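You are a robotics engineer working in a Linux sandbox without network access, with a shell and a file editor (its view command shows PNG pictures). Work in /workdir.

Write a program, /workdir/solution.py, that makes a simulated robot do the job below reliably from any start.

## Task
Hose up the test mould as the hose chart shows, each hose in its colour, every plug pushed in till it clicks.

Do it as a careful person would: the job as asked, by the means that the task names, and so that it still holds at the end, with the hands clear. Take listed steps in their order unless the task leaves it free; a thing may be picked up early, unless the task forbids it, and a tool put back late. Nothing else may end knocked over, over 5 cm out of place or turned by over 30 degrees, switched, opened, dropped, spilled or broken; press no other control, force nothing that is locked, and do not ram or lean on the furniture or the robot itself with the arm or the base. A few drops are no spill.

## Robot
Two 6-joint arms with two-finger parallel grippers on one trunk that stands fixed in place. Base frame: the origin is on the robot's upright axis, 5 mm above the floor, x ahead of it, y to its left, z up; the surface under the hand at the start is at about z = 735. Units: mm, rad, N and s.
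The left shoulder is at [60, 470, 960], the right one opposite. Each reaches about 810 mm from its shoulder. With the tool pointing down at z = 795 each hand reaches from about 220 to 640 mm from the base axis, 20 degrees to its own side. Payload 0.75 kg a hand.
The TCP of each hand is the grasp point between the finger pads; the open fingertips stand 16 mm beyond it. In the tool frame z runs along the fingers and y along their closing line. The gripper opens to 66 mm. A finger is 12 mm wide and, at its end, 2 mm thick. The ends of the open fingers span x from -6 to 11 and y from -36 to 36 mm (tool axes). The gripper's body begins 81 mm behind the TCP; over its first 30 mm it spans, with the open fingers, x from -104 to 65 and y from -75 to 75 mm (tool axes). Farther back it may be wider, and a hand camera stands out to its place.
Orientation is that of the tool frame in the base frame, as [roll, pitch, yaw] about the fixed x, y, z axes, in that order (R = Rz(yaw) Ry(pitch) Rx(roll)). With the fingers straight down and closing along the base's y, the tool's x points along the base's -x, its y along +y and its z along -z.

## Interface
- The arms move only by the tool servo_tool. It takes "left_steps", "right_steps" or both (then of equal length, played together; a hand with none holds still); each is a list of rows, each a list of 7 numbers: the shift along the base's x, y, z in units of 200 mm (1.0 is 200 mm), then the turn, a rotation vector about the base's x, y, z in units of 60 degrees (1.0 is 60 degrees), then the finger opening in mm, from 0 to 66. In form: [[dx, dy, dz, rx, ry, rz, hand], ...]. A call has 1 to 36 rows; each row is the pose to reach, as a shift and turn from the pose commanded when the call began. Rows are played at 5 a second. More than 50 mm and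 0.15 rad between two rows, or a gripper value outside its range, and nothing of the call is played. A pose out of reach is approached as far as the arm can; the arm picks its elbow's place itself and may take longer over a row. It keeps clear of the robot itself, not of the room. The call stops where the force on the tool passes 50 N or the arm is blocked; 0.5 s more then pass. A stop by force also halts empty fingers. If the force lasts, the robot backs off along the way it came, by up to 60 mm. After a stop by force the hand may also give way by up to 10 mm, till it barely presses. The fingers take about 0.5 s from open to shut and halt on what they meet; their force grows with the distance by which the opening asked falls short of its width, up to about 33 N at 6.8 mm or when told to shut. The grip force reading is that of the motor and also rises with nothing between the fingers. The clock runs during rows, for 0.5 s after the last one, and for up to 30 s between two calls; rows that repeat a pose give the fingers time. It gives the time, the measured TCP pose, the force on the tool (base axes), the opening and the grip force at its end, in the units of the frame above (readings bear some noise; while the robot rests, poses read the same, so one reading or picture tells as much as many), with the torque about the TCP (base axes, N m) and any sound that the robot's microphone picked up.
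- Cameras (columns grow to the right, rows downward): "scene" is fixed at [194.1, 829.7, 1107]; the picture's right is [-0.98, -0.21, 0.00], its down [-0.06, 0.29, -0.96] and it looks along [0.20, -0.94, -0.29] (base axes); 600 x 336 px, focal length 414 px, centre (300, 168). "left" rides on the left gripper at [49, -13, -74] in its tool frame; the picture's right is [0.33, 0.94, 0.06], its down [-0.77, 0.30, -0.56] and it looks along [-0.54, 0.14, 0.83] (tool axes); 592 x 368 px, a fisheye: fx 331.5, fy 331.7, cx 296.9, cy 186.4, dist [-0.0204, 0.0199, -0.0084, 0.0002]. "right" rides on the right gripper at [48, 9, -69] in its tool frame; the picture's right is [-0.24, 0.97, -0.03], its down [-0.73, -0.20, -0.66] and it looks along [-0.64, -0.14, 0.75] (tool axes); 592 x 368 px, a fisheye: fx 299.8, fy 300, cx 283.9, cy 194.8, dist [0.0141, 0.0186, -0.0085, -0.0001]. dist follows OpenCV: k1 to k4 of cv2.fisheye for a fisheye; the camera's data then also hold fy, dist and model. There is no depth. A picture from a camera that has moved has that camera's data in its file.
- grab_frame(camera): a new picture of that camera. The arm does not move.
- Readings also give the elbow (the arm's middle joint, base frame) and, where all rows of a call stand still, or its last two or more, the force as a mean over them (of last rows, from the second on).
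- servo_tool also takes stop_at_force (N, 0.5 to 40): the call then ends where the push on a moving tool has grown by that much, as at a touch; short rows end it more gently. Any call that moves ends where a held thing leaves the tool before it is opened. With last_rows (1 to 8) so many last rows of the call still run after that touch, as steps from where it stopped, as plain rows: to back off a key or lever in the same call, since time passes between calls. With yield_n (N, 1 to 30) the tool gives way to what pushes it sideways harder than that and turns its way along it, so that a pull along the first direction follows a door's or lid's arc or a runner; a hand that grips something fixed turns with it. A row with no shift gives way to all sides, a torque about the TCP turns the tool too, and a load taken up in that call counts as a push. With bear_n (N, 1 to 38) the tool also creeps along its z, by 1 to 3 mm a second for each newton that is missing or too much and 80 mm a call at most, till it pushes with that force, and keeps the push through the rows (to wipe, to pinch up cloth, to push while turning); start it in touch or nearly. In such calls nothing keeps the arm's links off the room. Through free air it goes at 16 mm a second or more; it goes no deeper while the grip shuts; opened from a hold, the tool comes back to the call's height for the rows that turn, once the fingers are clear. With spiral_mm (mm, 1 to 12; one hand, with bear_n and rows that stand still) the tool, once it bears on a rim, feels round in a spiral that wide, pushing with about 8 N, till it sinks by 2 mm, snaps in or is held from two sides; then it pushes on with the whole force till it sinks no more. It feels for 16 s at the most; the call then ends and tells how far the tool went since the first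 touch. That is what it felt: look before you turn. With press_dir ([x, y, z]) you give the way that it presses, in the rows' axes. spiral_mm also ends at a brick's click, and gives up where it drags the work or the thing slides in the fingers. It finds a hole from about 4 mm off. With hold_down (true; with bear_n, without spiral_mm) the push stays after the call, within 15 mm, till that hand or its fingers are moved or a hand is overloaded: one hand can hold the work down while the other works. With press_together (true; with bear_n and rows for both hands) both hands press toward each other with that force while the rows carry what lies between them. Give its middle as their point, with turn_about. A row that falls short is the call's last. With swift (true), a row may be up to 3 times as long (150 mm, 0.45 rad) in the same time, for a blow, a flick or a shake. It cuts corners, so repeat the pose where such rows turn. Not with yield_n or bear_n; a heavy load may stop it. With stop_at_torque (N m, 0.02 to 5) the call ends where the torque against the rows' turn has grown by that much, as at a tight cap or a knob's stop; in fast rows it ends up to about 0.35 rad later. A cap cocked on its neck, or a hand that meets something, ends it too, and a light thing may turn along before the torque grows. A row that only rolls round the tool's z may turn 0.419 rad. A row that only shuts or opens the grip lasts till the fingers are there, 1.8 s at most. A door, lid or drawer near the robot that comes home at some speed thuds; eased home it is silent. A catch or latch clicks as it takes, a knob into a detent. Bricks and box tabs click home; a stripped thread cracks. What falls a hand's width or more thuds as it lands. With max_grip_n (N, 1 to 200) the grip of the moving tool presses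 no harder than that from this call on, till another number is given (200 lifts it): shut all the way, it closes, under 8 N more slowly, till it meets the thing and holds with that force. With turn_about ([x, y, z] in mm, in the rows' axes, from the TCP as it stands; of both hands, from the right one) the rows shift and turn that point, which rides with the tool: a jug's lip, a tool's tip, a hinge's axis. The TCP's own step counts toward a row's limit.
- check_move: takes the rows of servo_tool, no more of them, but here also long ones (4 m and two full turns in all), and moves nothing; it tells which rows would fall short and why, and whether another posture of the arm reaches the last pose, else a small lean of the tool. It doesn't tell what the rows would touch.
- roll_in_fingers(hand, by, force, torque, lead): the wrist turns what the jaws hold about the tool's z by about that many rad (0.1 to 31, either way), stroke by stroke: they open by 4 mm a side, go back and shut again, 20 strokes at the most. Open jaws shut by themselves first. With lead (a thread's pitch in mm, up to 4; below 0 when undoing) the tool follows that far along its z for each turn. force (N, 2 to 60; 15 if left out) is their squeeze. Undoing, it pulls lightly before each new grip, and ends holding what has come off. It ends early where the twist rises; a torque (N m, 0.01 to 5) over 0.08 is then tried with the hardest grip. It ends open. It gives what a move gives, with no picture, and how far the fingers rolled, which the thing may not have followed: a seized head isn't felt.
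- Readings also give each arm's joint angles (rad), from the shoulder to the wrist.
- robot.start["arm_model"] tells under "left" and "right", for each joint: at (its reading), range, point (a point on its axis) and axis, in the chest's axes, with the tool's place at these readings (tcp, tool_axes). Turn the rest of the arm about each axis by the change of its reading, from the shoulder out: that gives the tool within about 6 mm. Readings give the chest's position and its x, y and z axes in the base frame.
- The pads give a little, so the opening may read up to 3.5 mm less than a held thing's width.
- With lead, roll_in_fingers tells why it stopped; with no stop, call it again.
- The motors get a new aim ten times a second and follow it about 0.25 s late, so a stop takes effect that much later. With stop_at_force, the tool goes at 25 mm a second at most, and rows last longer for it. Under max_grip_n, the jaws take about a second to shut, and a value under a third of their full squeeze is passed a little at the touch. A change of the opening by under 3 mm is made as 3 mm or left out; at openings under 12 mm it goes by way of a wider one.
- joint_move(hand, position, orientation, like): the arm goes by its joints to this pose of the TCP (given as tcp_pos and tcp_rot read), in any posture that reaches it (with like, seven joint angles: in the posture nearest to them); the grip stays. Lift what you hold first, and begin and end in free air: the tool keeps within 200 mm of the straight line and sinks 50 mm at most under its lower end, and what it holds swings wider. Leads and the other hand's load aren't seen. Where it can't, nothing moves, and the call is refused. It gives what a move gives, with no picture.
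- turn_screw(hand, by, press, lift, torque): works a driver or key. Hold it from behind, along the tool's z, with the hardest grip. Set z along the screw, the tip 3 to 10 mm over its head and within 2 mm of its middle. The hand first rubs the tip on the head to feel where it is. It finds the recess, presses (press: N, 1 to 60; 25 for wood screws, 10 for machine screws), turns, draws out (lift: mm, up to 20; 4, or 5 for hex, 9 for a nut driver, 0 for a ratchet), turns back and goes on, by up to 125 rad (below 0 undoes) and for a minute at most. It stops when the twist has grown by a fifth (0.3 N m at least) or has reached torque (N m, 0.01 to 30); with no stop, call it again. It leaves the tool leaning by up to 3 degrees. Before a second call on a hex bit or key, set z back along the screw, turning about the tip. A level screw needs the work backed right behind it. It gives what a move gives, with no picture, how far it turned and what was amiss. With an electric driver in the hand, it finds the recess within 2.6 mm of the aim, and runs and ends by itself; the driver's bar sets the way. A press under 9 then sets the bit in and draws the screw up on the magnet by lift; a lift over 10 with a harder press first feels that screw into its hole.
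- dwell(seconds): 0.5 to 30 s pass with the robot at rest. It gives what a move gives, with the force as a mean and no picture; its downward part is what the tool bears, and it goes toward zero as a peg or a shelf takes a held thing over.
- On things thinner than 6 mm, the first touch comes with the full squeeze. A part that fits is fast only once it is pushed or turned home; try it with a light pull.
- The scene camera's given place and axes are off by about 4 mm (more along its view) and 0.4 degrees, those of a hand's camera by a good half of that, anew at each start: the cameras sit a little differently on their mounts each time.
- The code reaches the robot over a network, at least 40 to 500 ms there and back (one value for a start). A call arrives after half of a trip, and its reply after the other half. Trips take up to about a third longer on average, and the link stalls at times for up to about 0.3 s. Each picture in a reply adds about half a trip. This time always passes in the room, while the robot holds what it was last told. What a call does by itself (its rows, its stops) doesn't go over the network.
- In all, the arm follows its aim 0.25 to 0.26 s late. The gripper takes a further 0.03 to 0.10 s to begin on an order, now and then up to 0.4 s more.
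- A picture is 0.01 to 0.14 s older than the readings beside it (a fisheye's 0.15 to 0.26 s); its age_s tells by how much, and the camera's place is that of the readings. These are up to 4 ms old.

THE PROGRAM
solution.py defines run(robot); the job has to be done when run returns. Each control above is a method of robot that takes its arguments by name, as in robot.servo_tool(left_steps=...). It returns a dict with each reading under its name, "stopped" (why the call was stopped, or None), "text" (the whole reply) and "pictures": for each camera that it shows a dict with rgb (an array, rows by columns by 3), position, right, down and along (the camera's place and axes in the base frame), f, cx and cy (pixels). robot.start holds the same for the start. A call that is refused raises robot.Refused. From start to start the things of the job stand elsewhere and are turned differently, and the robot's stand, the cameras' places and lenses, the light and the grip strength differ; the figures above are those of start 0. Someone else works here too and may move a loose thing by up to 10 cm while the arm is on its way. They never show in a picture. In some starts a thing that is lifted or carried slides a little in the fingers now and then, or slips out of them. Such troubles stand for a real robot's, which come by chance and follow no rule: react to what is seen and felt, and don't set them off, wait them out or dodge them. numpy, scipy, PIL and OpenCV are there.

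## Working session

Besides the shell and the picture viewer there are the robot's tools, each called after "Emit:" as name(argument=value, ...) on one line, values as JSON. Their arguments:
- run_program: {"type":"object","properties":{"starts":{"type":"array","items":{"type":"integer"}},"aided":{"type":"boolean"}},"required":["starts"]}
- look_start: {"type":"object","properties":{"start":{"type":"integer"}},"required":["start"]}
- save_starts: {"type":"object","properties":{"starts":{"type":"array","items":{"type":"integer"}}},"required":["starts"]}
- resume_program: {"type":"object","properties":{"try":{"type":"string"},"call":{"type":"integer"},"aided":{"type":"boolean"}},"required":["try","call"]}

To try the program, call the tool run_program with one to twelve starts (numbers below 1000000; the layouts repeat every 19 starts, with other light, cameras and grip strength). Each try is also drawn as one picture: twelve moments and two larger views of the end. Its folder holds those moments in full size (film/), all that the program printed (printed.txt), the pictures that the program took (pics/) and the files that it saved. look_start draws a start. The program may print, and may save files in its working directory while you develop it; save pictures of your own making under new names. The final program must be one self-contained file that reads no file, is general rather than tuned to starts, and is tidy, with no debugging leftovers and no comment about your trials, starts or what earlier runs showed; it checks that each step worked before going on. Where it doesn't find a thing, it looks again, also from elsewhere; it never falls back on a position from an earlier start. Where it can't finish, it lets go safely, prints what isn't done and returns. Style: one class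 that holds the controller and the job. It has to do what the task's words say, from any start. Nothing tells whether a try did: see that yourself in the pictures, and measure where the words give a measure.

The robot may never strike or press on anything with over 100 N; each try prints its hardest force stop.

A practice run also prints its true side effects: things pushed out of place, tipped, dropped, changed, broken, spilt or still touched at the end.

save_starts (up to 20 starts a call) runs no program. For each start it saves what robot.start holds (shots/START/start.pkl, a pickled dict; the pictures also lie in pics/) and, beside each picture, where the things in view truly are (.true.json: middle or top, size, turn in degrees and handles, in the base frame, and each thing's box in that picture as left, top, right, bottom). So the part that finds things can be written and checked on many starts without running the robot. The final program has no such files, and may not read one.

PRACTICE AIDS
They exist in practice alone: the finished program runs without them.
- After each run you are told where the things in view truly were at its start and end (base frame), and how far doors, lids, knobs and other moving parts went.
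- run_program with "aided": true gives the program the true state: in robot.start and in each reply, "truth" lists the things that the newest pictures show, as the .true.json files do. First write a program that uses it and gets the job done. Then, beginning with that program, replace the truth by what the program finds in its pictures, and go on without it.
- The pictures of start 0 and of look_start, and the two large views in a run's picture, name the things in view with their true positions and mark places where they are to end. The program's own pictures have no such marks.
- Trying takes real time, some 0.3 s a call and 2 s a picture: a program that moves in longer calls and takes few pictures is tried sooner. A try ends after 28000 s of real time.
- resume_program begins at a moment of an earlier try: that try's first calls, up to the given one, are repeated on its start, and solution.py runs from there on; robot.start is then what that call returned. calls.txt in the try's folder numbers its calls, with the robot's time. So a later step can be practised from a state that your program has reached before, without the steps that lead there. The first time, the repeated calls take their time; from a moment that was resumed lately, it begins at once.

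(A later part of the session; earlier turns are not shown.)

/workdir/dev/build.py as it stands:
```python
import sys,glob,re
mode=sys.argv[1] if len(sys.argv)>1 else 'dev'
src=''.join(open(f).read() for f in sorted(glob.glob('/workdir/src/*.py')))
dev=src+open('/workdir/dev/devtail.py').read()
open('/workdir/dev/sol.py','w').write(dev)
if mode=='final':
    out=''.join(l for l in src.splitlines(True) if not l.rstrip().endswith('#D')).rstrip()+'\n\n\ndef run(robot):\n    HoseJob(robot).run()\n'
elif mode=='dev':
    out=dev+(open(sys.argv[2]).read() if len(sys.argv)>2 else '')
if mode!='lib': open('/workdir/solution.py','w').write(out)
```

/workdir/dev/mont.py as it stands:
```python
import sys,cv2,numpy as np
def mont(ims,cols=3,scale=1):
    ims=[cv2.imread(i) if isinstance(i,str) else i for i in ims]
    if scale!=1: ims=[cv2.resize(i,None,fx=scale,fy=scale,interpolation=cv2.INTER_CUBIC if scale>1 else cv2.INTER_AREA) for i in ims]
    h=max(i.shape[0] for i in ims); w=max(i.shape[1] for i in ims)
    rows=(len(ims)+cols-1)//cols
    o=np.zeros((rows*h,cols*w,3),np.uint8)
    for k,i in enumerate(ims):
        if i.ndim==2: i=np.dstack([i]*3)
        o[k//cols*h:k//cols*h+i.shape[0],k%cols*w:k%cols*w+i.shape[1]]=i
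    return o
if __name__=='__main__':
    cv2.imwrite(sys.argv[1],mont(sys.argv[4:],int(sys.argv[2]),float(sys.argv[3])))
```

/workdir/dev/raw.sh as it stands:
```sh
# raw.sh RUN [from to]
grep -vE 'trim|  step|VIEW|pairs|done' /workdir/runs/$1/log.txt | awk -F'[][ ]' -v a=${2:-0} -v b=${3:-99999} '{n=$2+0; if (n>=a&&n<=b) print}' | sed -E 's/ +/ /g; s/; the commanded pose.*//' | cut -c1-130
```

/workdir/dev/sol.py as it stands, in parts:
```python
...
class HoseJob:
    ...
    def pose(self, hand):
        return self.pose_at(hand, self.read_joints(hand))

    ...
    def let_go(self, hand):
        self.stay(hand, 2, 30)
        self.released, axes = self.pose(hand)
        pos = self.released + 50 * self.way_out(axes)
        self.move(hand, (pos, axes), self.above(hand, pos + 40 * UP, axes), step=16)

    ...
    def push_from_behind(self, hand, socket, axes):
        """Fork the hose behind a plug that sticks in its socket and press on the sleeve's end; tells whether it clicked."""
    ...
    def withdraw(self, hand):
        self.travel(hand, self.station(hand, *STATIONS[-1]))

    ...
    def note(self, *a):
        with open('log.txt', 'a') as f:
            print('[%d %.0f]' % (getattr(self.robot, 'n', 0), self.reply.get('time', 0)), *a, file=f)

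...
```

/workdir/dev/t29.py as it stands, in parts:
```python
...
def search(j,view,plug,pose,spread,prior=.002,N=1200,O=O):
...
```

Emit:
resume_program(try="027_start190018", call=826, aided=true)

```text
start 190018: the program ran to its end; ended at 1687 s after 46 calls; force stops 0; side effects: none; picture: runs/031_start190018/film.png
truly, at the start (base frame, mm): blue water hose middle [340.0, 298.0, 751.0]; blue hose plug middle [414.0, 401.0, 754.0], turned -60.0 degrees; blue hose plug middle [470.0, 302.0, 754.0], turned -65.0 degrees; blue water hose middle [285.0, 90.0, 753.0]; blue hose plug middle [388.0, 159.0, 754.0], turned -80.0 degrees; blue hose plug middle [408.0, 63.0, 754.0], turned -79.0 degrees; yellow water hose middle [283.0, 65.0, 754.0]; yellow hose plug middle [390.0, 134.0, 754.0], turned -80.0 degrees; yellow hose plug middle [403.0, 41.0, 755.0], turned -77.0 degrees; red water hose middle [317.0, -27.0, 751.0]; red hose plug middle [451.0, -2.0, 754.0], turned -116.0 degrees; red hose plug middle [404.0, -104.0, 754.0], turned -121.0 degrees; red water hose middle [353.0, -247.0, 751.0]; red hose plug middle [453.0, -173.0, 754.0], turned -78.0 degrees; red hose plug middle [479.0, -272.0, 754.0], turned -78.0 degrees
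truly, at the end (base frame, mm): blue water hose middle [395.0, 271.0, 771.0]; blue hose plug middle [502.0, 357.0, 791.0], turned -86.0 degrees; blue hose plug middle [511.0, 201.0, 791.0], turned -88.0 degrees; blue water hose middle [403.0, 194.0, 776.0]; blue hose plug middle [505.0, 301.0, 791.0], turned -85.0 degrees; blue hose plug middle [516.0, 100.0, 791.0], turned -86.0 degrees; yellow water hose middle [402.0, 44.0, 765.0]; yellow hose plug middle [512.0, 114.0, 754.0], turned -81.0 degrees; yellow hose plug middle [521.0, -1.0, 791.0], turned -87.0 degrees; red water hose middle [421.0, -73.0, 773.0]; red hose plug middle [519.0, 49.0, 791.0], turned -85.0 degrees; red hose plug middle [530.0, -151.0, 791.0], turned -88.0 degrees; red water hose middle [416.0, -134.0, 776.0]; red hose plug middle [524.0, -51.0, 791.0], turned -86.0 degrees; red hose plug middle [532.0, -208.0, 791.0], turned -86.0 degrees
```

```bash
cd /workdir; bash dev/raw.sh 031_start190018; ls runs | tail -3; cmp solution.py w/final_v1.py
```

```text
[20 1630] STEP 3 left 15 [497. 101. 790.] 2
[22 1642] sight [ 1. -0. 1.] [-0. -8.] 47 0.62
[27 1652] down [ 1.1 -1.5 9.1] [-7. 6. 16.] 26 side -5 0
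[35 1665] BEHIND 6.1
[36 1667] lean 3 [ 8.8 0.7 -0.7] [ 0.3 0.2 -0.1] [-12. 8. 2.] 6.1
[37 1669] lean 6 [ 9.4 0.7 -0.9] [ 0.2 0.2 -0.2] [-13. 7. 3.] 6.1
[38 1670] lean 9 [10.3 0.8 -1.1] [ 0.4 0.2 -0.1] [-17. 9. 2.] 6.1
[39 1672] lean 12 [10.5 0.7 -1.2] [ 0.4 0.2 -0.2] [-18. 5. 2.] 6.1
[40 1674] lean 15 [10.7 0.7 -1.3] [ 0.4 0.1 -0.4] [-24. 10. 3.] 6.1
[41 1676] lean 19 [11.4 0.4 -1.3] [ 0.4 -0.1 -0.3] [-19. 3. 3.] 6.1
[42] >> ['heard: snap']
[42 1678] lean 23 [15.5 1.8 0.2] [ 0.4 -0.3 -0.2] [-31. 9. 4.] 6.1
[42 1678] pushed True 23 [15.5 1.8 0.2]
[45 1683] RESULT True
029_start190018
030_start190018
031_start190018
solution.py w/final_v1.py differ: byte 17643, line 341
```

```bash
cd /workdir && cat > w/e.py <<'E'


RESUME=('027_start190018',709)
def experiment(self):
    h='left'
    self.note('RESULT',self.push_from_behind(h,'3',self.pose(h)[1]))
    self.let_go(h); self.withdraw(h)
E
python3 dev/build.py dev w/e.py && echo built
```

```text
built
```

Emit:
resume_program(try="027_start190018", call=709, aided=true)

```text
start 190018: the program ran to its end; ended at 1418 s after 19 calls; force stops 0; side effects: none; picture: runs/032_start190018/film.png
truly, at the start (base frame, mm): blue water hose middle [340.0, 298.0, 751.0]; blue hose plug middle [414.0, 401.0, 754.0], turned -60.0 degrees; blue hose plug middle [470.0, 302.0, 754.0], turned -65.0 degrees; blue water hose middle [285.0, 90.0, 753.0]; blue hose plug middle [388.0, 159.0, 754.0], turned -80.0 degrees; blue hose plug middle [408.0, 63.0, 754.0], turned -79.0 degrees; yellow water hose middle [283.0, 65.0, 754.0]; yellow hose plug middle [390.0, 134.0, 754.0], turned -80.0 degrees; yellow hose plug middle [403.0, 41.0, 755.0], turned -77.0 degrees; red water hose middle [317.0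, -27.0, 751.0]; red hose plug middle [451.0, -2.0, 754.0], turned -116.0 degrees; red hose plug middle [404.0, -104.0, 754.0], turned -121.0 degrees; red water hose middle [353.0, -247.0, 751.0]; red hose plug middle [453.0, -173.0, 754.0], turned -78.0 degrees; red hose plug middle [479.0, -272.0, 754.0], turned -78.0 degrees
truly, at the end (base frame, mm): blue water hose middle [395.0, 271.0, 772.0]; blue hose plug middle [502.0, 357.0, 791.0], turned -86.0 degrees; blue hose plug middle [511.0, 201.0, 791.0], turned -88.0 degrees; blue water hose middle [402.0, 195.0, 777.0]; blue hose plug middle [505.0, 301.0, 791.0], turned -85.0 degrees; blue hose plug middle [516.0, 100.0, 791.0], turned -86.0 degrees; yellow water hose middle [283.0, 68.0, 752.0]; yellow hose plug middle [390.0, 137.0, 755.0], turned -80.0 degrees; yellow hose plug middle [404.0, 39.0, 754.0], turned -80.0 degrees; red water hose middle [421.0, -73.0, 776.0]; red hose plug middle [519.0, 49.0, 791.0], turned -86.0 degrees; red hose plug middle [530.0, -151.0, 792.0], turned -87.0 degrees; red water hose middle [416.0, -134.0, 776.0]; red hose plug middle [524.0, -51.0, 791.0], turned -86.0 degrees; red hose plug middle [532.0, -208.0, 791.0], turned -86.0 degrees
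```

```bash
cd /workdir && bash dev/raw.sh 032_start190018
```

```text
[6 1392] BEHIND 6.1
[7 1394] lean 3 [ 8.6 -1. -0.4] [-0.2 0.1 -0.2] [-2. -2. 2.] 6.1
[8 1396] lean 6 [ 9.1 -1. -0.3] [-0.2 -0.1 -0.3] [-5. -2. 2.] 6.1
[9 1398] lean 9 [ 9.1 -0.7 -0.4] [-0.1 -0.1 -0.2] [-15. 8. 2.] 6.1
[10 1400] lean 12 [ 9.7 -0.1 -0.5] [ 0. -0.1 -0.1] [-18. 6. 2.] 6.1
[11 1401] lean 15 [10.1 -0.3 -0.5] [ 0. -0.1 -0.1] [-16. 1. 2.] 6.1
[12 1403] lean 19 [10.9 -0.3 -0.4] [ 0. -0.2 -0.2] [-23. 4. 2.] 6.1
[13 1405] lean 23 [11.6 -0.1 -0.6] [ 0.1 -0.2 -0.4] [-27. 5. -0.] 6.1
[14] >> ['stopped in row 4 (left hand): the arm was blocked (hand on something outside)
[14 1406] lean 27 [ 8.4 -1.5 -1.3] [ 0.3 0.2 -0.4] [-4. 2. 2.] 6.1
[15] >> ['heard: snap', 'stopped in row 7 (left hand): the arm was blocked (hand on something outside)
[15 1408] lean 31 [12.1 -0.6 -0.4] [ 0.4 -0.6 -0.7] [-4. 2. 4.] 6.1
[15 1408] pushed True 31 [12.1 -0.6 -0.4]
[16 1410] RESULT True
```

```bash
cd /workdir; python3 dev/wrap.py; python3 dev/build.py dev && python3 -m py_compile solution.py && echo built
```

```text
built
```

Emit:
run_program(starts=[380018,380012,380013,380008,380016,380006,380017])

```text
start 380018: the program ran to its end; ended at 1284 s after 613 calls; force stops 0; side effects: none; picture: runs/033_start380018/film.png
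truly, at the start (base frame, mm): blue water hose middle [340.0, 298.0, 751.0]; blue hose plug middle [414.0, 402.0, 754.0], turned -60.0 degrees; blue hose plug middle [470.0, 302.0, 754.0], turned -65.0 degrees; blue water hose middle [285.0, 90.0, 753.0]; blue hose plug middle [388.0, 159.0, 754.0], turned -80.0 degrees; blue hose plug middle [409.0, 63.0, 754.0], turned -79.0 degrees; yellow water hose middle [284.0, 66.0, 753.0]; yellow hose plug middle [390.0, 134.0, 754.0], turned -80.0 degrees; yellow hose plug middle [406.0, 42.0, 755.0], turned -78.0 degrees; red water hose middle [317.0, -27.0, 751.0]; red hose plug middle [451.0, -2.0, 754.0], turned -116.0 degrees; red hose plug middle [404.0, -104.0, 754.0], turned -121.0 degrees; red water hose middle [352.0, -247.0, 751.0]; red hose plug middle [453.0, -173.0, 754.0], turned -78.0 degrees; red hose plug middle [478.0, -272.0, 754.0], turned -79.0 degrees
truly, at the end (base frame, mm): blue water hose middle [395.0, 273.0, 773.0]; blue hose plug middle [502.0, 357.0, 791.0], turned -86.0 degrees; blue hose plug middle [510.0, 201.0, 791.0], turned -88.0 degrees; blue water hose middle [402.0, 195.0, 778.0]; blue hose plug middle [504.0, 301.0, 791.0], turned -85.0 degrees; blue hose plug middle [516.0, 100.0, 792.0], turned -89.0 degrees; yellow water hose middle [406.0, 67.0, 775.0]; yellow hose plug middle [513.0, 150.0, 792.0], turned -87.0 degrees; yellow hose plug middle [522.0, 0.0, 791.0], turned -88.0 degrees; red water hose middle [420.0, -72.0, 774.0]; red hose plug middle [518.0, 49.0, 791.0], turned -86.0 degrees; red hose plug middle [529.0, -151.0, 792.0], turned -89.0 degrees; red water hose middle [417.0, -135.0, 776.0]; red hose plug middle [524.0, -51.0, 791.0], turned -86.0 degrees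; red hose plug middle [533.0, -208.0, 792.0], turned -87.0 degrees

start 380012: the program ran to its end; ended at 1394 s after 613 calls; force stops 0; side effects: none; picture: runs/033_start380012/film.png
truly, at the start (base frame, mm): blue water hose middle [315.0, 405.0, 736.0]; blue hose plug middle [407.0, 488.0, 739.0], turned -72.0 degrees; blue hose plug middle [438.0, 411.0, 739.0], turned -63.0 degrees; blue water hose middle [316.0, 184.0, 736.0]; blue hose plug middle [418.0, 109.0, 739.0], turned -142.0 degrees; blue hose plug middle [335.0, 59.0, 739.0], turned -149.0 degrees; yellow water hose middle [325.0, -105.0, 738.0]; yellow hose plug middle [409.0, -3.0, 740.0], turned -63.0 degrees; yellow hose plug middle [455.0, -114.0, 739.0], turned -70.0 degrees; red water hose middle [357.0, -39.0, 736.0]; red hose plug middle [467.0, 18.0, 739.0], turned -87.0 degrees; red hose plug middle [478.0, -65.0, 739.0], turned -79.0 degrees; red water hose middle [313.0, -239.0, 736.0]; red hose plug middle [421.0, -167.0, 739.0], turned -79.0 degrees; red hose plug middle [435.0, -274.0, 739.0], turned -82.0 degrees
truly, at the end (base frame, mm): blue water hose middle [382.0, 276.0, 761.0]; blue hose plug middle [493.0, 355.0, 778.0], turned -89.0 degrees; blue hose plug middle [496.0, 201.0, 778.0], turned -89.0 degrees; blue water hose middle [389.0, 196.0, 758.0]; blue hose plug middle [494.0, 297.0, 778.0], turned -88.0 degrees; blue hose plug middle [499.0, 97.0, 778.0], turned -90.0 degrees; yellow water hose middle [386.0, 70.0, 760.0]; yellow hose plug middle [498.0, 149.0, 778.0], turned -88.0 degrees; yellow hose plug middle [501.0, -6.0, 778.0], turned -91.0 degrees; red water hose middle [393.0, -56.0, 764.0]; red hose plug middle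 [500.0, 45.0, 778.0], turned -88.0 degrees; red hose plug middle [504.0, -154.0, 778.0], turned -90.0 degrees; red water hose middle [390.0, -138.0, 765.0]; red hose plug middle [502.0, -59.0, 778.0], turned -88.0 degrees; red hose plug middle [505.0, -213.0, 778.0], turned -89.0 degrees

start 380013: the program ran to its end; ended at 1234 s after 634 calls; force stops 0; side effects: none; picture: runs/033_start380013/film.png
truly, at the start (base frame, mm): blue water hose middle [457.0, 328.0, 753.0]; blue hose plug middle [567.0, 409.0, 756.0], turned -79.0 degrees; blue hose plug middle [573.0, 257.0, 756.0], turned -96.0 degrees; blue water hose middle [375.0, 121.0, 753.0]; blue hose plug middle [488.0, 176.0, 756.0], turned -87.0 degrees; blue hose plug middle [492.0, 76.0, 756.0], turned -87.0 degrees; yellow water hose middle [355.0, -98.0, 757.0]; yellow hose plug middle [489.0, -94.0, 756.0], turned -113.0 degrees; yellow hose plug middle [421.0, -213.0, 756.0], turned -125.0 degrees; red water hose middle [272.0, -27.0, 753.0]; red hose plug middle [377.0, -67.0, 756.0], turned -132.0 degrees; red hose plug middle [367.0, -90.0, 756.0], turned -105.0 degrees; red water hose middle [291.0, -434.0, 753.0]; red hose plug middle [397.0, -368.0, 756.0], turned -82.0 degrees; red hose plug middle [411.0, -467.0, 756.0], turned -82.0 degrees
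truly, at the end (base frame, mm): blue water hose middle [449.0, 155.0, 776.0]; blue hose plug middle [570.0, 217.0, 792.0], turned -99.0 degrees; blue water hose middle [441.0, 78.0, 774.0]; blue hose plug middle [562.0, 163.0, 792.0], turned -97.0 degrees; blue hose plug middle [531.0, -38.0, 792.0], turned -101.0 degrees; yellow water hose middle [415.0, -45.0, 780.0]; yellow hose plug middle [537.0, 9.0, 792.0], turned -97.0 degrees; yellow hose plug middle [516.0, -133.0, 792.0], turned -99.0 degrees; red water hose middle [403.0, -170.0, 773.0]; red hose plug middle [523.0, -86.0, 792.0], turned -98.0 degrees; red hose plug middle [492.0, -287.0, 792.0], turned -99.0 degrees; red water hose middle [386.0, -244.0, 776.0]; red hose plug middle [508.0, -181.0, 792.0], turned -98.0 degrees; red hose plug middle [482.0, -340.0, 792.0], turned -99.0 degrees

start 380008: the program ran to its end; ended at 1419 s after 644 calls; force stops 0; side effects: none; picture: runs/033_start380008/film.png
truly, at the start (base frame, mm): blue water hose middle [338.0, 326.0, 745.0]; blue hose plug middle [427.0, 249.0, 745.0], turned -153.0 degrees; blue hose plug middle [381.0, 218.0, 745.0], turned -137.0 degrees; blue water hose middle [406.0, 246.0, 741.0]; blue hose plug middle [524.0, 279.0, 744.0], turned -98.0 degrees; blue hose plug middle [514.0, 183.0, 744.0], turned -98.0 degrees; yellow water hose middle [430.0, 114.0, 741.0]; yellow hose plug middle [526.0, 14.0, 744.0], turned -161.0 degrees; yellow hose plug middle [367.0, -9.0, 744.0], turned 177.0 degrees; red water hose middle [294.0, -212.0, 741.0]; red hose plug middle [386.0, -129.0, 744.0], turned -73.0 degrees; red hose plug middle [421.0, -231.0, 744.0], turned -75.0 degrees; red water hose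 middle [405.0, -384.0, 741.0]; red hose plug middle [524.0, -350.0, 744.0], turned -95.0 degrees; red hose plug middle [515.0, -430.0, 744.0], turned -88.0 degrees
truly, at the end (base frame, mm): blue water hose middle [449.0, 212.0, 766.0]; blue hose plug middle [545.0, 112.0, 779.0], turned -100.0 degrees; blue water hose middle [441.0, 139.0, 762.0]; blue hose plug middle [561.0, 224.0, 778.0], turned -98.0 degrees; blue hose plug middle [530.0, 21.0, 779.0], turned -101.0 degrees; yellow water hose middle [417.0, 13.0, 760.0]; yellow hose plug middle [516.0, -71.0, 779.0], turned -99.0 degrees; red water hose middle [404.0, -109.0, 764.0]; red hose plug middle [523.0, -25.0, 779.0], turned -98.0 degrees; red hose plug middle [492.0, -228.0, 778.0], turned -99.0 degrees; red water hose middle [389.0, -181.0, 762.0]; red hose plug middle [509.0, -117.0, 779.0], turned -98.0 degrees; red hose plug middle [484.0, -280.0, 778.0], turned -97.0 degrees

start 380016: the program ran to its end; ended at 1332 s after 687 calls; force stops 1, the hardest at 50 N; side effects: none; picture: runs/033_start380016/film.png
truly, at the start (base frame, mm): blue water hose middle [407.0, 308.0, 744.0]; blue hose plug middle [527.0, 296.0, 747.0], turned -117.0 degrees; blue hose plug middle [503.0, 238.0, 747.0], turned -104.0 degrees; blue water hose middle [375.0, 54.0, 744.0]; blue hose plug middle [485.0, 96.0, 747.0], turned -94.0 degrees; blue hose plug middle [494.0, 24.0, 747.0], turned -81.0 degrees; yellow water hose middle [322.0, -75.0, 744.0]; yellow hose plug middle [445.0, -113.0, 747.0], turned -130.0 degrees; yellow hose plug middle [371.0, -192.0, 747.0], turned -134.0 degrees; red water hose middle [323.0, -197.0, 747.0]; red hose plug middle [447.0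, -157.0, 748.0], turned -102.0 degrees; red hose plug middle [426.0, -273.0, 747.0], turned -93.0 degrees; red water hose middle [319.0, -353.0, 744.0]; red hose plug middle [442.0, -347.0, 747.0], turned -117.0 degrees; red hose plug middle [414.0, -439.0, 747.0], turned -109.0 degrees; hose chart middle [775.0, -145.0, 881.0], turned -99.0 degrees
truly, at the end (base frame, mm): blue water hose middle [405.0, 37.0, 769.0]; blue hose plug middle [527.0, 120.0, 785.0], turned -99.0 degrees; blue hose plug middle [495.0, -79.0, 785.0], turned -101.0 degrees; blue water hose middle [413.0, 116.0, 768.0]; blue hose plug middle [536.0, 175.0, 784.0], turned -98.0 degrees; blue hose plug middle [511.0, 20.0, 784.0], turned -100.0 degrees; yellow water hose middle [380.0, -86.0, 766.0]; yellow hose plug middle [502.0, -30.0, 784.0], turned -98.0 degrees; yellow hose plug middle [478.0, -178.0, 784.0], turned -99.0 degrees; red water hose middle [348.0, -287.0, 765.0]; red hose plug middle [469.0, -227.0, 784.0], turned -99.0 degrees; red hose plug middle [445.0, -383.0, 784.0], turned -102.0 degrees; red water hose middle [363.0, -212.0, 772.0]; red hose plug middle [487.0, -129.0, 785.0], turned -99.0 degrees; red hose plug middle [453.0, -327.0, 785.0], turned -100.0 degrees

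start 380006: the program ran to its end; ended at 1398 s after 656 calls; force stops 0; side effects: none; picture: runs/033_start380006/film.png
truly, at the start (base frame, mm): blue water hose middle [369.0, 288.0, 752.0]; blue hose plug middle [488.0, 306.0, 755.0], turned -105.0 degrees; blue hose plug middle [475.0, 218.0, 755.0], turned -108.0 degrees; blue water hose middle [374.0, 117.0, 752.0]; blue hose plug middle [495.0, 174.0, 755.0], turned -89.0 degrees; blue hose plug middle [483.0, 43.0, 755.0], turned -100.0 degrees; yellow water hose middle [397.0, -38.0, 755.0]; yellow hose plug middle [523.0, -35.0, 756.0], turned -114.0 degrees; yellow hose plug middle [482.0, -126.0, 755.0], turned -114.0 degrees; red water hose middle [275.0, -67.0, 752.0]; red hose plug middle [406.0, -75.0, 755.0], turned -118.0 degrees; red hose plug middle [336.0, -184.0, 755.0], turned -129.0 degrees; red water hose middle [428.0, -426.0, 752.0]; red hose plug middle [477.0, -320.0, 755.0], turned -58.0 degrees; red hose plug middle [530.0, -362.0, 755.0], turned -31.0 degrees
truly, at the end (base frame, mm): blue water hose middle [427.0, 115.0, 775.0]; blue hose plug middle [533.0, 203.0, 792.0], turned -88.0 degrees; blue hose plug middle [542.0, 44.0, 792.0], turned -88.0 degrees; blue water hose middle [434.0, 38.0, 777.0]; blue hose plug middle [535.0, 147.0, 792.0], turned -85.0 degrees; blue hose plug middle [548.0, -55.0, 792.0], turned -88.0 degrees; yellow water hose middle [439.0, -90.0, 778.0]; yellow hose plug middle [545.0, -6.0, 792.0], turned -86.0 degrees; yellow hose plug middle [553.0, -154.0, 792.0], turned -88.0 degrees; red water hose middle [449.0, -211.0, 777.0]; red hose plug middle [551.0, -105.0, 792.0], turned -86.0 degrees; red hose plug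 middle [561.0, -306.0, 792.0], turned -88.0 degrees; red water hose middle [449.0, -290.0, 773.0]; red hose plug middle [555.0, -204.0, 792.0], turned -86.0 degrees; red hose plug middle [565.0, -362.0, 792.0], turned -87.0 degrees

start 380017: the program ran to its end; ended at 1526 s after 699 calls; force stops 0; side effects: none; picture: runs/033_start380017/film.png
truly, at the start (base frame, mm): blue water hose middle [359.0, 386.0, 753.0]; blue hose plug middle [494.0, 371.0, 757.0], turned -120.0 degrees; blue hose plug middle [406.0, 258.0, 757.0], turned -137.0 degrees; blue water hose middle [262.0, 76.0, 755.0]; blue hose plug middle [402.0, 96.0, 757.0], turned -106.0 degrees; blue hose plug middle [324.0, -53.0, 758.0], turned -132.0 degrees; yellow water hose middle [355.0, -27.0, 753.0]; yellow hose plug middle [452.0, 56.0, 757.0], turned -72.0 degrees; yellow hose plug middle [482.0, -39.0, 757.0], turned -72.0 degrees; red water hose middle [355.0, -175.0, 756.0]; red hose plug middle [455.0, -100.0, 757.0], turned -75.0 degrees; red hose plug middle [481.0, -190.0, 758.0], turned -75.0 degrees; red water hose middle [333.0, -267.0, 758.0]; red hose plug middle [449.0, -286.0, 759.0], turned -116.0 degrees; red hose plug middle [402.0, -374.0, 757.0], turned -129.0 degrees
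truly, at the end (base frame, mm): blue water hose middle [386.0, 188.0, 781.0]; blue hose plug middle [500.0, 264.0, 797.0], turned -91.0 degrees; blue hose plug middle [500.0, 114.0, 797.0], turned -91.0 degrees; blue water hose middle [390.0, 103.0, 783.0]; blue hose plug middle [500.0, 203.0, 797.0], turned -89.0 degrees; blue hose plug middle [500.0, 6.0, 798.0], turned -92.0 degrees; yellow water hose middle [394.0, -44.0, 779.0]; yellow hose plug middle [500.0, 59.0, 797.0], turned -88.0 degrees; yellow hose plug middle [500.0, -103.0, 797.0], turned -89.0 degrees; red water hose middle [390.0, -147.0, 781.0]; red hose plug middle [500.0, -48.0, 797.0], turned -90.0 degrees; red hose plug middle [499.0, -246.0, 797.0], turned -89.0 degrees; red water hose middle [388.0, -231.0, 780.0]; red hose plug middle [500.0, -156.0, 797.0], turned -89.0 degrees
```

```bash
cd /workdir && cp w/final_v1.py solution.py; python3 dev/lg.py 033 | cut -c1-420
```

```text
== 033_start380006
  ok 84:5/19
135 AGAIN 
  ok 155:2/19
202 AGAIN 
  ok 222:6/19
270 AGAIN 
  ok 290:D/19
338 AGAIN 
  ok 358:C/15 406:4/19 456:3/19 504:B/15 552:1/19 601:A/23
656 END 123456ABCD
== 033_start380008
  ok 84:5/19
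131  2 L 25 [494 45 744] 2 | sight [-1 -1 2] [-0 -2] 9 0.6 | down [-1.1 -1.2 1.2] [-8 6 6] 29 side 0 0 | grip 15.1 0.88 [4.2 0 10.2] 25.6 | in 15.1 [3.6 1.8 -1.5] [-2.6 2] 0.53 | pushed False 12 [2.1 -1.6 -3.8] | in 14.8 [-0.3 -0.2 4.5] [-1.4 -9.9] 0.5 | in 14.8 [0.4 -0 0.6] [-1.1 -1.9] 0.49 | pushed True 19 [13.9 0 -0.8]
  ok 196:4/23 246:3/19 292:C/23
338 SHIFT 6 R [508 -351 745] [462 -347 745] | down [-0.6 0.4 -0.8] [0 -2 8] 26 side 0 0 | hose grip 6.2 | hose drag [-92 77 0]
  ok 369:6/23 418:D/23 466:B/19
513 SHIFT A L [457 160 746] [401 246 745] | down [-0.7 0.1 -1.1] [1 -1 9] 26 side 0 0 | hose grip 5.3 | hose drag [21 118 0]
  ok 542:A/23 588:1/31
644 END 123456ABCD
== 033_start380012
  ok 84:B/23 134:3/19 182:1/12 225:A/12 271:2/23
319  5 L 25 [371 -54 743] -51 | sight [0 -1 2] [0 -3] 12 0.57 | down [-1.5 -0.3 1.9] [-9 16 11] 31 side 0 0 | grip 17.4 0.992 [5 0 10.6] 25.4 | in 17.4 [4 -0.7 1.3] [3 -1.3] 0.53 | pushed False 3 [3.3 5.1 -5.3] | in 17.4 [0.3 0.4 0.1] [2.6 -0.7] 0.54 | !blk353 | pushed True 23 [16.9 -1.4 0.1]
376  C R 15 [446 -52 742] -29 | sight [-0 1 1] [-1 -3] 11 0.46 | down [-0.3 4.9 3.3] [-3 -2 4] 31 side 0 0 | grip 17.2 0.992 [2.7 0 10.2] 15.4 | in 17.2 [3.3 0.3 0.1] [0.2 -0] 0.47 | pushed False 12 [3.3 -1.8 -2.3] | in 17.2 [-0.1 0 0.2] [0.2 -0.1] 0.46 | pushed True 23 [16.8 1.6 0.1]
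439  4 R 30 [443 -16 743] 24 | sight [-1 0 -0] [0 -3] 11 0.45 | down [0.5 1.9 1.2] [-8 -13 12] 31 side -15 -20 | grip 17.2 0.992 [5.2 0 9.5] 30.1 | in 17.2 [2.7 1.5 0.6] [-1.8 -0] 0.38 | pushed False 12 [1.4 4.9 -2.7] | in 17.2 [0.1 0 -0.1] [-2 -0.1] 0.4 | pushed False 3 [1.6 -6.4 -0.1] | in 17.2 [-0.1 0.2 0.3] [-2.2 -0.3] 0.41 | !blk488 | pushed True 19 [15 3.4 0]
  ok 511:6/23 559:D/23
613 END 123456ABCD
== 033_start380013
  ok 84:3/19 130:B/19 178:2/19 227:1/23 275:A/23
322  4 R 20 [367 -53 756] -41 | sight [-1 1 2] [1 -3] 10 0.55 | down [-0.1 0.7 0.7] [-2 2 8] 28 side 0 0 | grip 15.9 0.917 [3.2 0 10.1] 19.9 | in 15.9 [2.7 -0.4 -0.6] [0.6 -0.1] 0.54 | pushed False 12 [2.9 -4.7 -0] | in 15.9 [0 -0.2 0] [0.8 -0.1] 0.51 | pushed True 19 [15.5 -1.4 1]
  ok 377:C/19
425 SHIFT 5 R [502 -119 758] [443 -112 756] | down [1.3 1.3 -1.2] [-2 -2 7] 26 side 0 -5 | hose grip 5.4 | hose drag [-69 -58 0]
  ok 458:5/23
508  6 R 5 [382 -370 753] 6 | sight [-1 0 3] [2 -3] 8 0.51 | down [1.9 1.7 -1.5] [0 -2 9] 30 side 0 0 | grip 15.9 0.917 [5 0 7] 5.7 | in 15.9 [0.9 0.1 -1.7] [0.1 0.8] 0.5 | pushed False 12 [1.5 -2.8 0.4] | in 15.9 [0.1 -0.1 -0.1] [0.2 0.2] 0.51 | pushed False 12 [3 0.2 1.1] | in 15.9 [-0 -0.2 1.3] [0.6 -2.5] 0.5 | pushed True 19 [13.5 -0.4 -0.7]
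  ok 582:D/19
634 END 123456ABCD
== 033_start380016
  ok 84:2/19
131  5 R 15 [361 -189 748] -54 | sight [0 0 1] [-1 -3] 10 0.58 | down [0.2 2.6 0.1] [0 2 8] 30 side 0 0 | grip 16.4 0.948 [1 0 9.4] 15.3 | in 16.4 [2.1 -0.1 -0.4] [0.5 -0.6] 0.6 | pushed False 12 [1.3 -3.5 1.4] | in 16.4 [0.5 -0.2 -0.1] [0.6 -0.5] 0.61 | pushed True 19 [15 0.6 1.2]
191  A L 15 [477 96 746] -4 | sight [-0 -0 2] [0 -1] 8 0.49 | down [-1.3 -2.2 -0.1] [-9 8 5] 30 side 0 0 | grip 16.6 0.948 [5 0 9] 15.8 | in 16.6 [3.7 -0 0.3] [0.1 -0.6] 0.58 | pushed False 12 [1.1 2 1] | in 16.6 [-0.2 0.3 0.1] [-0.5 -0] 0.59 | pushed True 15 [13.1 -1.5 0.9]
  ok 249:1/19 293:3/23 339:B/23 389:D/23
436 SHIFT 6 R [405 -117 752] [337 -172 747] | down [2.2 3.6 -1.3] [-4 -3 6] 26 side -15 0 | hose grip 4.1
  ok 464:6/19
510 SHIFT 4 R [433 -341 746] [379 -317 747] | down [0.9 1 -1.2] [1 -1 7] 26 side 0 0 | hose grip 6.2 | hose drag [-113 -41 0]
539  D R 5 [400 -369 749] -14 | sight [0 0 2] [-1 -8] 12 0.5 | down [2.1 1.3 6.4] [-7 -3 22] 25 side 0 0 | !50N547 | grip 14.4 0.948 [8.9 0 8.1] 6.2 | in 14.4 [10.4 0.4 4.4] [-0.4 0.1] 0.53 | in 14.4 [-0.3 -0.4 0.3] [0.2 0.2] 0.56 | pushed True 19 [14.9 0.8 -0.9]
  ok 588:4/19 638:C/19
687 END 123456ABCD
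== 033_start380017
  ok 84:3/19 130:B/23 178:1/23 229:A/23 280:2/19 326:5/19
371 AGAIN 
  ok 391:6/23
441 AGAIN 
  ok 461:D/23
508 SHIFT C R [470 -70 762] [422 -192 756] | down [-0.5 0.9 -2.9] [1 0 4] 26 side -10 -20 | hose grip 4.4 | hose drag [-92 -77 0]
538  C R 30 [440 -61 762] 71 | sight [-0 2 -1] [-2 -17] 13 0.41 | down [1 2.3 3.5] [-6 -6 8] 31 side 0 0 | grip 15.8 1.027 [7.6 0 8] 31.1 | !STOP548 | lost on the way 16.0 [-0.7 4.6 -2.1]
571 SHIFT C R [439 -83 758] [358 -196 756] | down [-1 1 -3.7] [0 1 3] 24 side 0 -10 | hose grip 5.2 | hose drag [-21 -118 0]
  ok 600:4/19 646:C/19
699 END 123456ABCD
== 033_start380018
  ok 84:1/19 130:A/23 179:6/23 226:D/23
275  B L 15 [375 159 750] 9 | sight [-0 -1 3] [1 -2] 9 0.49 | down [-0.7 0.3 -0] [-8 6 10] 26 side 0 0 | grip 16.6 0.957 [2.7 0 9.2] 15.1 | !LEFT282 | lost 0.0 [1.5 -2.5 1.4]
  ok 305:4/19 350:C/19 399:B/19 448:3/19
495 AGAIN 
  ok 515:5/19 560:2/19
613 END 123456ABCD
```

```bash
cd /workdir; cat src/60_plugs.py; grep -n "def occupied" -A14 src/*.py | cut -d- -f3-; cat dev/sv.py; ls w/sv | wc -l
```

```text
    # ---------------------------------------------------------------- plugs

    def spot_plugs(self, colour, shares, grid):
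        """What may be plugs of a colour in a map of the table with a point for each mm."""
        headings = np.radians(np.arange(-180, 180, 8))
        spots = 2 * np.argwhere(cv2.GaussianBlur(shares[..., colour], (0, 0), 4.5 * self.scale)[::2, ::2] > 0.64)

        def cover(share, alongs, offs):
            local = self.scale * np.add.outer(alongs, 1j * np.outer([-1, 1], offs)).ravel()
            at = (spots @ [1, 1j])[:, None, None] + np.outer(np.exp(1j * headings), local)
            return ndimage.map_coordinates(shares[..., share], [at.real, at.imag], order=0, mode="nearest").mean(-1)

        sleeve = cover(colour, [-7, 0, 8], [4.5, 6.5]) * cover(colour, [-17, -24], [1]) * (1 - 0.5 * cover(colour, [-17], [8]))
        brass = np.sqrt((cover(YELLOW, [16], [1.5, 6]) + 0.1) * (cover(YELLOW, [25, 30], [1]) + 0.1)) / 1.1
        score = (sleeve * brass * (1 - 0.4 * cover(YELLOW, [30], [9]))
                 * (1 - 0.6 * (colour == YELLOW) * cover(YELLOW, [41], [1, 4])))
        best, heading = np.zeros((2, *grid.shape[:2]))
        best[tuple(spots.T)], heading[tuple(spots.T)] = score.max(1), headings[score.argmax(1)]
        return [Plug(colour, grid[p], heading[p], score=best[p]) for p in peaks(best, 15, 0.25)]

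    def match_outline(self, view, colour, places, ways, gap):
        """How clearly the view shows the edges of a plug of this colour, for each place and way it points."""
        if "tones" not in view:
            tones = np.sqrt(cv2.GaussianBlur(view["rgb"].astype(np.float32), (0, 0), 0.8))
            view["tones"] = np.dstack([tones, self.colours(view)]).astype(np.float32)
        sight = self.camera(view)[0] - places
        across = unit(np.cross(sight, ways))
        frames = np.stack([ways, across, np.cross(ways, across)], 1)
        gap = max(gap, 1.15 * np.linalg.norm(sight[0]) / view["f"])
        inside, outside = (self.sample(view, view["tones"],
                                       places[:, None] + (self.scale * OUTLINE[:, :3] + g * OUTLINE[:, 3:6]) @ frames)
                           for g in (-gap, gap))
        fitting = np.where(OUTLINE[:, 6], 0.5 + 0.5 * inside[..., 3 + YELLOW], inside[..., 3 + colour])
        return np.mean(fitting * np.tanh(np.linalg.norm((inside - outside)[..., :3], axis=-1) / 5), axis=1)

    def fit_plug(self, plug, views, spread, frame=BASE, size=1200):
        """The pose near the plug's that best fits the views, found by breeding the best of many guesses."""
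        pos, axes = frame
        dice = np.random.default_rng(0)
        guesses = dice.normal(size=(4 * size, 5)) * spread
        for gap in np.geomspace(1.5, 0.35, 9):
            places, ways = plug.place + guesses[:, :3], direction(*(guesses[:, 3:] / LEVER + [plug.heading, plug.tilt]).T)
            scores = np.mean([self.match_outline(v, plug.colour, pos + places @ axes.T, ways @ axes.T, gap) for v in views],
                             axis=0)
            best = guesses[np.argsort(0.002 * ((guesses / spread) ** 2).sum(1) - scores)[:size // 30]]
            a, b, c = dice.choice(best, (3, size))
            guesses = a + 0.6 * (b - c) + 0.1 * gap * dice.normal(size=(size, 5))
        return replace(plug.nudged(best.mean(0)), score=scores.max())

    def shown(self, view, plug):
        """How sharply the view shows the whole plug."""
        sight = self.camera(view)[0] - plug.place
        line = plug.place + np.outer(np.linspace(-14, 36, 12), plug.axis)
        free = self.sample(view, self.past_fingers(view), line[None]).mean()
        return free ** 2 * np.linalg.norm(np.cross(sight, plug.axis)) / (sight @ sight)

    def sharpest(self, views, plug):
        sharpness = np.array([self.shown(view, plug) for view in views])
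        return [views[n] for n in np.argsort(-sharpness)[:3] if sharpness[n] >= 0.5 * sharpness.max()]

    def occupied(self, socket, views):
        """How much of its hose's colour is seen where the sleeve of a plug in this socket would be."""
        plug = self.seated(socket)
        sleeve = plug.place + np.array([(-9, -4, 0), (-9, 4, 0), (-3, -4, 0), (-3, 4, 0)]) @ self.row_frame()[1].T
        return np.mean([self.sample(view, self.colours(view), sleeve[None])[..., plug.colour]
                        for view in self.sharpest(views, plug)])

    def place_plug(self, spot, view, views):
        """Fit a plug that is spotted in one view to the sharpest ones, at whatever height it is."""
        sight = self.camera(view)[0] - spot.place
        heights = np.arange(0, 48, 3)
        places = spot.place + np.outer(heights, sight / sight[2])
        views = self.sharpest(views, spot)
        scores = np.mean([self.match_outline(v, spot.colour, places, np.tile(spot.axis, (len(places), 1)), 3) for v in views],
                         axis=0)
        plug = self.fit_plug(replace(spot, place=places[np.argmax(scores - 0.003 * heights)]), views, (2, 2, 3, 2, 1), size=300)
        return replace(plug, score=0.6 * spot.score + plug.score)

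    def find_plugs(self, views, colours):
        """What may be loose plugs of these colours, the clearest first. Each view is searched: others may be blocked."""
        x, y = np.mgrid[AREA[0][0]:AREA[1][0], AREA[0][1]:AREA[1][1]]
        grid = np.dstack([x, y, np.full_like(x, self.table + PLUG_RADIUS + 1)])
        blend, spots, plugs = self.colour_map(views, grid), [], []
        for view in views:
            strip = abs(y[0] - self.camera(view)[0][1]) < 220
            shares = self.colour_map([view], grid[:, strip], blend[:, strip])
            spots += [(spot, view) for colour in colours for spot in self.spot_plugs(colour, shares, grid[:, strip])]
        for spot, view in sorted(spots, key=lambda pair: -pair[0].score):
            if sum(plug.colour == spot.colour for plug in plugs) < 12 and not any(map(spot.overlaps, plugs)):
                plugs.append(self.place_plug(spot, view, views))
        for socket in set(SOCKETS) - self.filled:
            if self.occupied(socket, views) > 0.8:
                stuck = replace(self.seated(socket), socket="").moved(-6 * level(self.heading), np.eye(3))
                stuck = self.fit_plug(stuck, self.sharpest(views, stuck), (4, 2, 2, 1, 2), size=300)
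                plugs.append(replace(stuck, score=2.5 * stuck.score))
        plugs.sort(key=lambda plug: -plug.score)
        return [plug for n, plug in enumerate(plugs) if not any(map(plug.overlaps, plugs[:n]))]

src/60_plugs.py:61:    def occupied(self, socket, views):
        """How much of its hose's colour is seen where the sleeve of a plug in this socket would be."""
        plug = self.seated(socket)
        sleeve = plug.place + np.array([(-9, -4, 0), (-9, 4, 0), (-3, -4, 0), (-3, 4, 0)]) @ self.row_frame()[1].T
        return np.mean([self.sample(view, self.colours(view), sleeve[None])[..., plug.colour]
                        for view in self.sharpest(views, plug)])

    def place_plug(self, spot, view, views):
        """Fit a plug that is spotted in one view to the sharpest ones, at whatever height it is."""
        sight = self.camera(view)[0] - spot.place
        heights = np.arange(0, 48, 3)
        places = spot.place + np.outer(heights, sight / sight[2])
        views = self.sharpest(views, spot)
        scores = np.mean([self.match_outline(v, spot.colour, places, np.tile(spot.axis, (len(places), 1)), 3) for v in views],
                         axis=0)
"""survey samples: collect (python3 sv.py RUN...) -> w/sv/RUN_n.pkl ; load with get(name)"""
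from off import *
KEYS=('chain','mount','seat','errors','free','ground','sockets','heading','filled','table','scale','failures')
def get(name):
    d=pickle.load(open(f'/workdir/w/sv/{name}.pkl','rb')); j=HoseJob.__new__(HoseJob); j.note=lambda *a:None; j.__dict__.update(d['st']); j.P=d['P']; j.pairs=d['pairs']; return j,d['V']
def truth(j,V,g):
    P=[];pairs=[]
    for v in V:
        T=[t for t in v['truth'] or [] if 'hose' in t['name'] and 'chart' not in t['name']]; Q=iter(trueplugs(j,v,g)); cur=None
        for t in T:
            if 'plug' not in t['name']: cur=[]; continue
            p=next(Q); k=next((k for k,q in enumerate(P) if np.linalg.norm(p.place-q.place)<6),None)
            if k is None: P.append(p); k=len(P)-1
            if cur is not None:
                cur.append(k)
                if len(cur)==2 and cur not in pairs: pairs.append(list(cur))
    for p in P: p.socket=next((s for s in SOCKETS if np.linalg.norm(j.seated(s).place-p.place)<14),'')
    return P,pairs
def top(j,V,lo,hi,z=9,res=1.):
    x,y=np.mgrid[hi[0]:lo[0]:-res,hi[1]:lo[1]:-res]; G=np.dstack([x,y,np.full_like(x,j.table+z)]); tot=0;W=1e-6
    for v in V:
        s=j.camera(v)[0]-G; w=((300*s[...,2]/(s**2).sum(-1))**12*j.sample(v,j.past_fingers(v),G))[...,None]; tot=tot+w*j.sample(v,v['rgb'],G); W=W+w
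    return (tot/W).astype(np.uint8)[...,::-1].copy(),lambda p:(int((hi[1]-p[1])/res),int((hi[0]-p[0])/res))
if __name__=='__main__':
    os.makedirs('w/sv',exist_ok=True)
    for run in sys.argv[1:]:
        if run.isdigit():
            j,V=load(int(run),2); W=V[:3]+V[13:16]; P,pairs=truth(j,V,0)
            pickle.dump(dict(st={k:j.__dict__[k] for k in KEYS},V=W,P=P,pairs=pairs),open(f'w/sv/000_start{run}_0.pkl','wb')); continue
        j=full(run); g=gauge(j); tagged={v['n'] for _,_,v,_ in j.tags}
        for n,st in j.S:
            j.__dict__.update(st); W=list(itertools.takewhile(lambda v:v['n'] not in tagged,[j.V[m] for m in sorted(j.V) if m>n]))[:10]; P,pairs=truth(j,W,g)
            if len(W)>=6: pickle.dump(dict(st={k:st[k] for k in KEYS},V=W,P=P,pairs=pairs),open(f'w/sv/{run}_{n}.pkl','wb'))
456
```

```bash
cd /workdir && python3 - <<'E'
import glob,re
# sockets that were clicked more than once in a run
for f in sorted(glob.glob('runs/0[123][0-9]_*/log.txt')):
    if int(f[5:8])<15: continue
    s=None; got=[]
    for l in open(f):
        m=re.search(r'STEP (\w)',l)
        if m: s=m[1]
        if 'pushed True' in l: got.append(s)
    if len(got)!=len(set(got)): print(f,''.join(map(str,got)))
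print(len([f for f in glob.glob('runs/0[123][0-9]_*/log.txt') if int(f[5:8])>=15 and 'END' in open(f).read()]))
E
bash dev/raw.sh 033_start380016 505 548; grep -E '^\[(510|539) ' runs/033_start380016/log.txt | grep done | cut -c1-250; df -h /workdir | tail -1; nproc; free -g | head -2
```

```text
runs/033_start380016/log.txt 25A13BD6D4C
44
[510 994] plan [('4', 'r', 35, 0.6, 4.62), ('C', 'r', 5, 0.3, 7.56)]
[510 994] SHIFT 4 right [ 433. -341. 746.] [ 379. -317. 747.]
[515 1009] down [ 0.9 1. -1.2] [ 1. -1. 7.] 26 side 0 0
[516 1011] hose grip 6.2
[516 1011] hose drag [-113. -41. 0.]
[518] >> ['heard: pop']
[539 1049] plan [('D', 'r', 5, 0.3, 4.17), ('4', 'r', 5, 0.3, 4.36), ('C', 'r', 5, 1.3, 7.21)]
[539 1049] STEP D right 5 [ 400. -369. 749.] -14
[541 1058] sight [0. 0. 2.] [-1. -8.] 12 0.5
[545 1067] down [2.1 1.3 6.4] [-7. -3. 22.] 25 side 0 0
[547] >> ['stopped in row 1 (right hand): the force on the tool passed its limit at 50 N (the readings are from after the stop)
[547 1070] grip 14.4 0.948 [8.9 0. 8.1] 6.2
[510 994] done [('A1', 11.7), ('B3', 13.0), ('25', 13.4), ('6D', 9.2)] {'A': 1.0, 'B': 1.0, '1': 1.0, '2': 0.93, '3': 1.0, '4': 0.0, '5': 0.87, '6': 1.0, 'C': 0.06, 'D': 1.0}
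[539 1049] done [('A1', 10.8), ('B3', 11.8), ('25', 13.2)] {'A': 1.0, 'B': 1.0, '1': 1.0, '2': 0.93, '3': 1.0, '4': 0.0, '5': 0.82, '6': 1.0, 'C': 0.0, 'D': 0.0}
/dev/vda        252G   18G   64G  22% /
2
               total        used        free      shared  buff/cache   available
Mem:               3           0           3           0           0           3
```

```bash
cd /workdir && cat dev/off.py | head -70; ls w/sv | sed 's/_[0-9]*\.pkl//' | sort | uniq -c | tail -22
```

```text
import os; os.environ["OMP_NUM_THREADS"]=os.environ["OPENBLAS_NUM_THREADS"]="1"
import sys,pickle,glob,os,time; sys.path.insert(0,'/workdir/dev')
from sol import *
from mont import mont
def stream(p):
    f=open(p,'rb'); L=[]
    while True:
        try: L.append(pickle.load(f))
        except EOFError: return L
class Rep:
    n=0
def load(run,cal=False):
    if isinstance(run,int): run=os.path.basename(glob.glob(f'/workdir/runs/00[56]_start{run}')[0])
    L=stream(f'/workdir/runs/{run}/calls.pkl'); R=Rep(); R.start=L[0][2]; j=HoseJob(R); j.note=lambda *a:None; V=[]; T={}
    for n,(name,kw,d) in enumerate(L):
        for t in d.get('truth',[]): T[t['name'],tuple(np.round(np.array(t['centre'])/1.).astype(int))]=t
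        if name=='grab_frame' and kw['camera']!='scene':
            R.grab_frame=lambda camera:d; V.append(j.look(kw['camera'])); V[-1]['n']=n; V[-1]['truth']=d.get('truth')
        elif name=='servo_tool': j.reply=d
    U=[]
    for t in T.values():
        if not any(u['name']==t['name'] and np.linalg.norm(np.subtract(u['centre'],t['centre']))<6 for u in U): U.append(t)
    j.T=U; j.L=L
    if cal:
        j.errors,j.free,j.seat,Q=pickle.load(open(f'/workdir/w/cal_{run}.pkl','rb'))
        for v,q in zip(V,Q): v['read']=v['joints']; v['joints']=q
        for h in HANDS: j.learn_table_colour(h,[v for v in V if v['hand']==h][:3])
        if os.path.exists(f'/workdir/w/row_{run}.pkl') and cal>1: j.sockets,j.heading,_=pickle.load(open(f'/workdir/w/row_{run}.pkl','rb')); j.scale=np.linalg.norm(j.sockets['1']-j.sockets['2'])/52.6; j.table=j.sockets['3'][2]-47.5*j.scale
    j.runname=run
    return j,V
def show(e): return np.r_[np.degrees(e[:6]),e[6:9],np.degrees(e[9:12]),e[12:]].round(1)
import re,ast
def full(run):
    """job with the run's state, views by call number, tagged views"""
    j,V=load(run); j.S=stream(f'/workdir/runs/{run}/state.pkl'); j.__dict__.update(j.S[0][1]); j.V={v['n']:v for v in V}; j.tags=[]; sock=None
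    for l in open(f'/workdir/runs/{run}/log.txt'):
        m=re.match(r'\[(\d+) \d+\] (STEP|VIEW) (\w*) ?(.*)',l)
        if m and m[2]=='STEP': sock=m[3]
        elif m and int(m[1])+1 in j.V: j.tags.append((m[3],sock,j.V[int(m[1])+1],m[4]))
    return j
def at(j,n): j.__dict__.update([d for k,d in j.S if k<=n][-1])
def heldof(txt):
    m=re.match(r'(\[.*\]) (\S+) (\d)',txt); return Plug(int(m[3]),np.array(ast.literal_eval(m[1])),np.pi,float(m[2]))
def trueplugs(j,v,gauge=0):
    P=[]
    for t in v['truth'] or []:
        if 'plug' in t['name']:
            p=Plug(COLOURS.index(t['name'].split()[0]),np.array(t['centre'])+gauge,np.radians(t['yaw']+90),np.radians(t['tilt']-90)); p.place=p.place-11.7*j.scale*p.axis; P.append(p)
    return P
def gauge(j):
    """map minus truth, from the seated plugs"""
    D=[]; F=j.S[-1][1]['filled']
    for v in list(j.V.values())[-12:]:
        for p in trueplugs(j,v):
            D+=[j.seated(s).place-p.place for s in F if np.linalg.norm(j.seated(s).place-p.place)<16]
    return np.mean(D,0)
     11 016_start22
     15 016_start26
     11 016_start30
     12 016_start34
     11 020_start1000
     12 020_start1002
     11 020_start1004
     12 020_start1011
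     11 020_start25
     16 020_start29
     13 020_start700026
     11 021_start39
      2 021_start43
      3 021_start46
     14 021_start47
     14 021_start48
     12 021_start49
     12 021_start51
     11 021_start55
     12 021_start56
     13 023_start66
     13 023_start68
```

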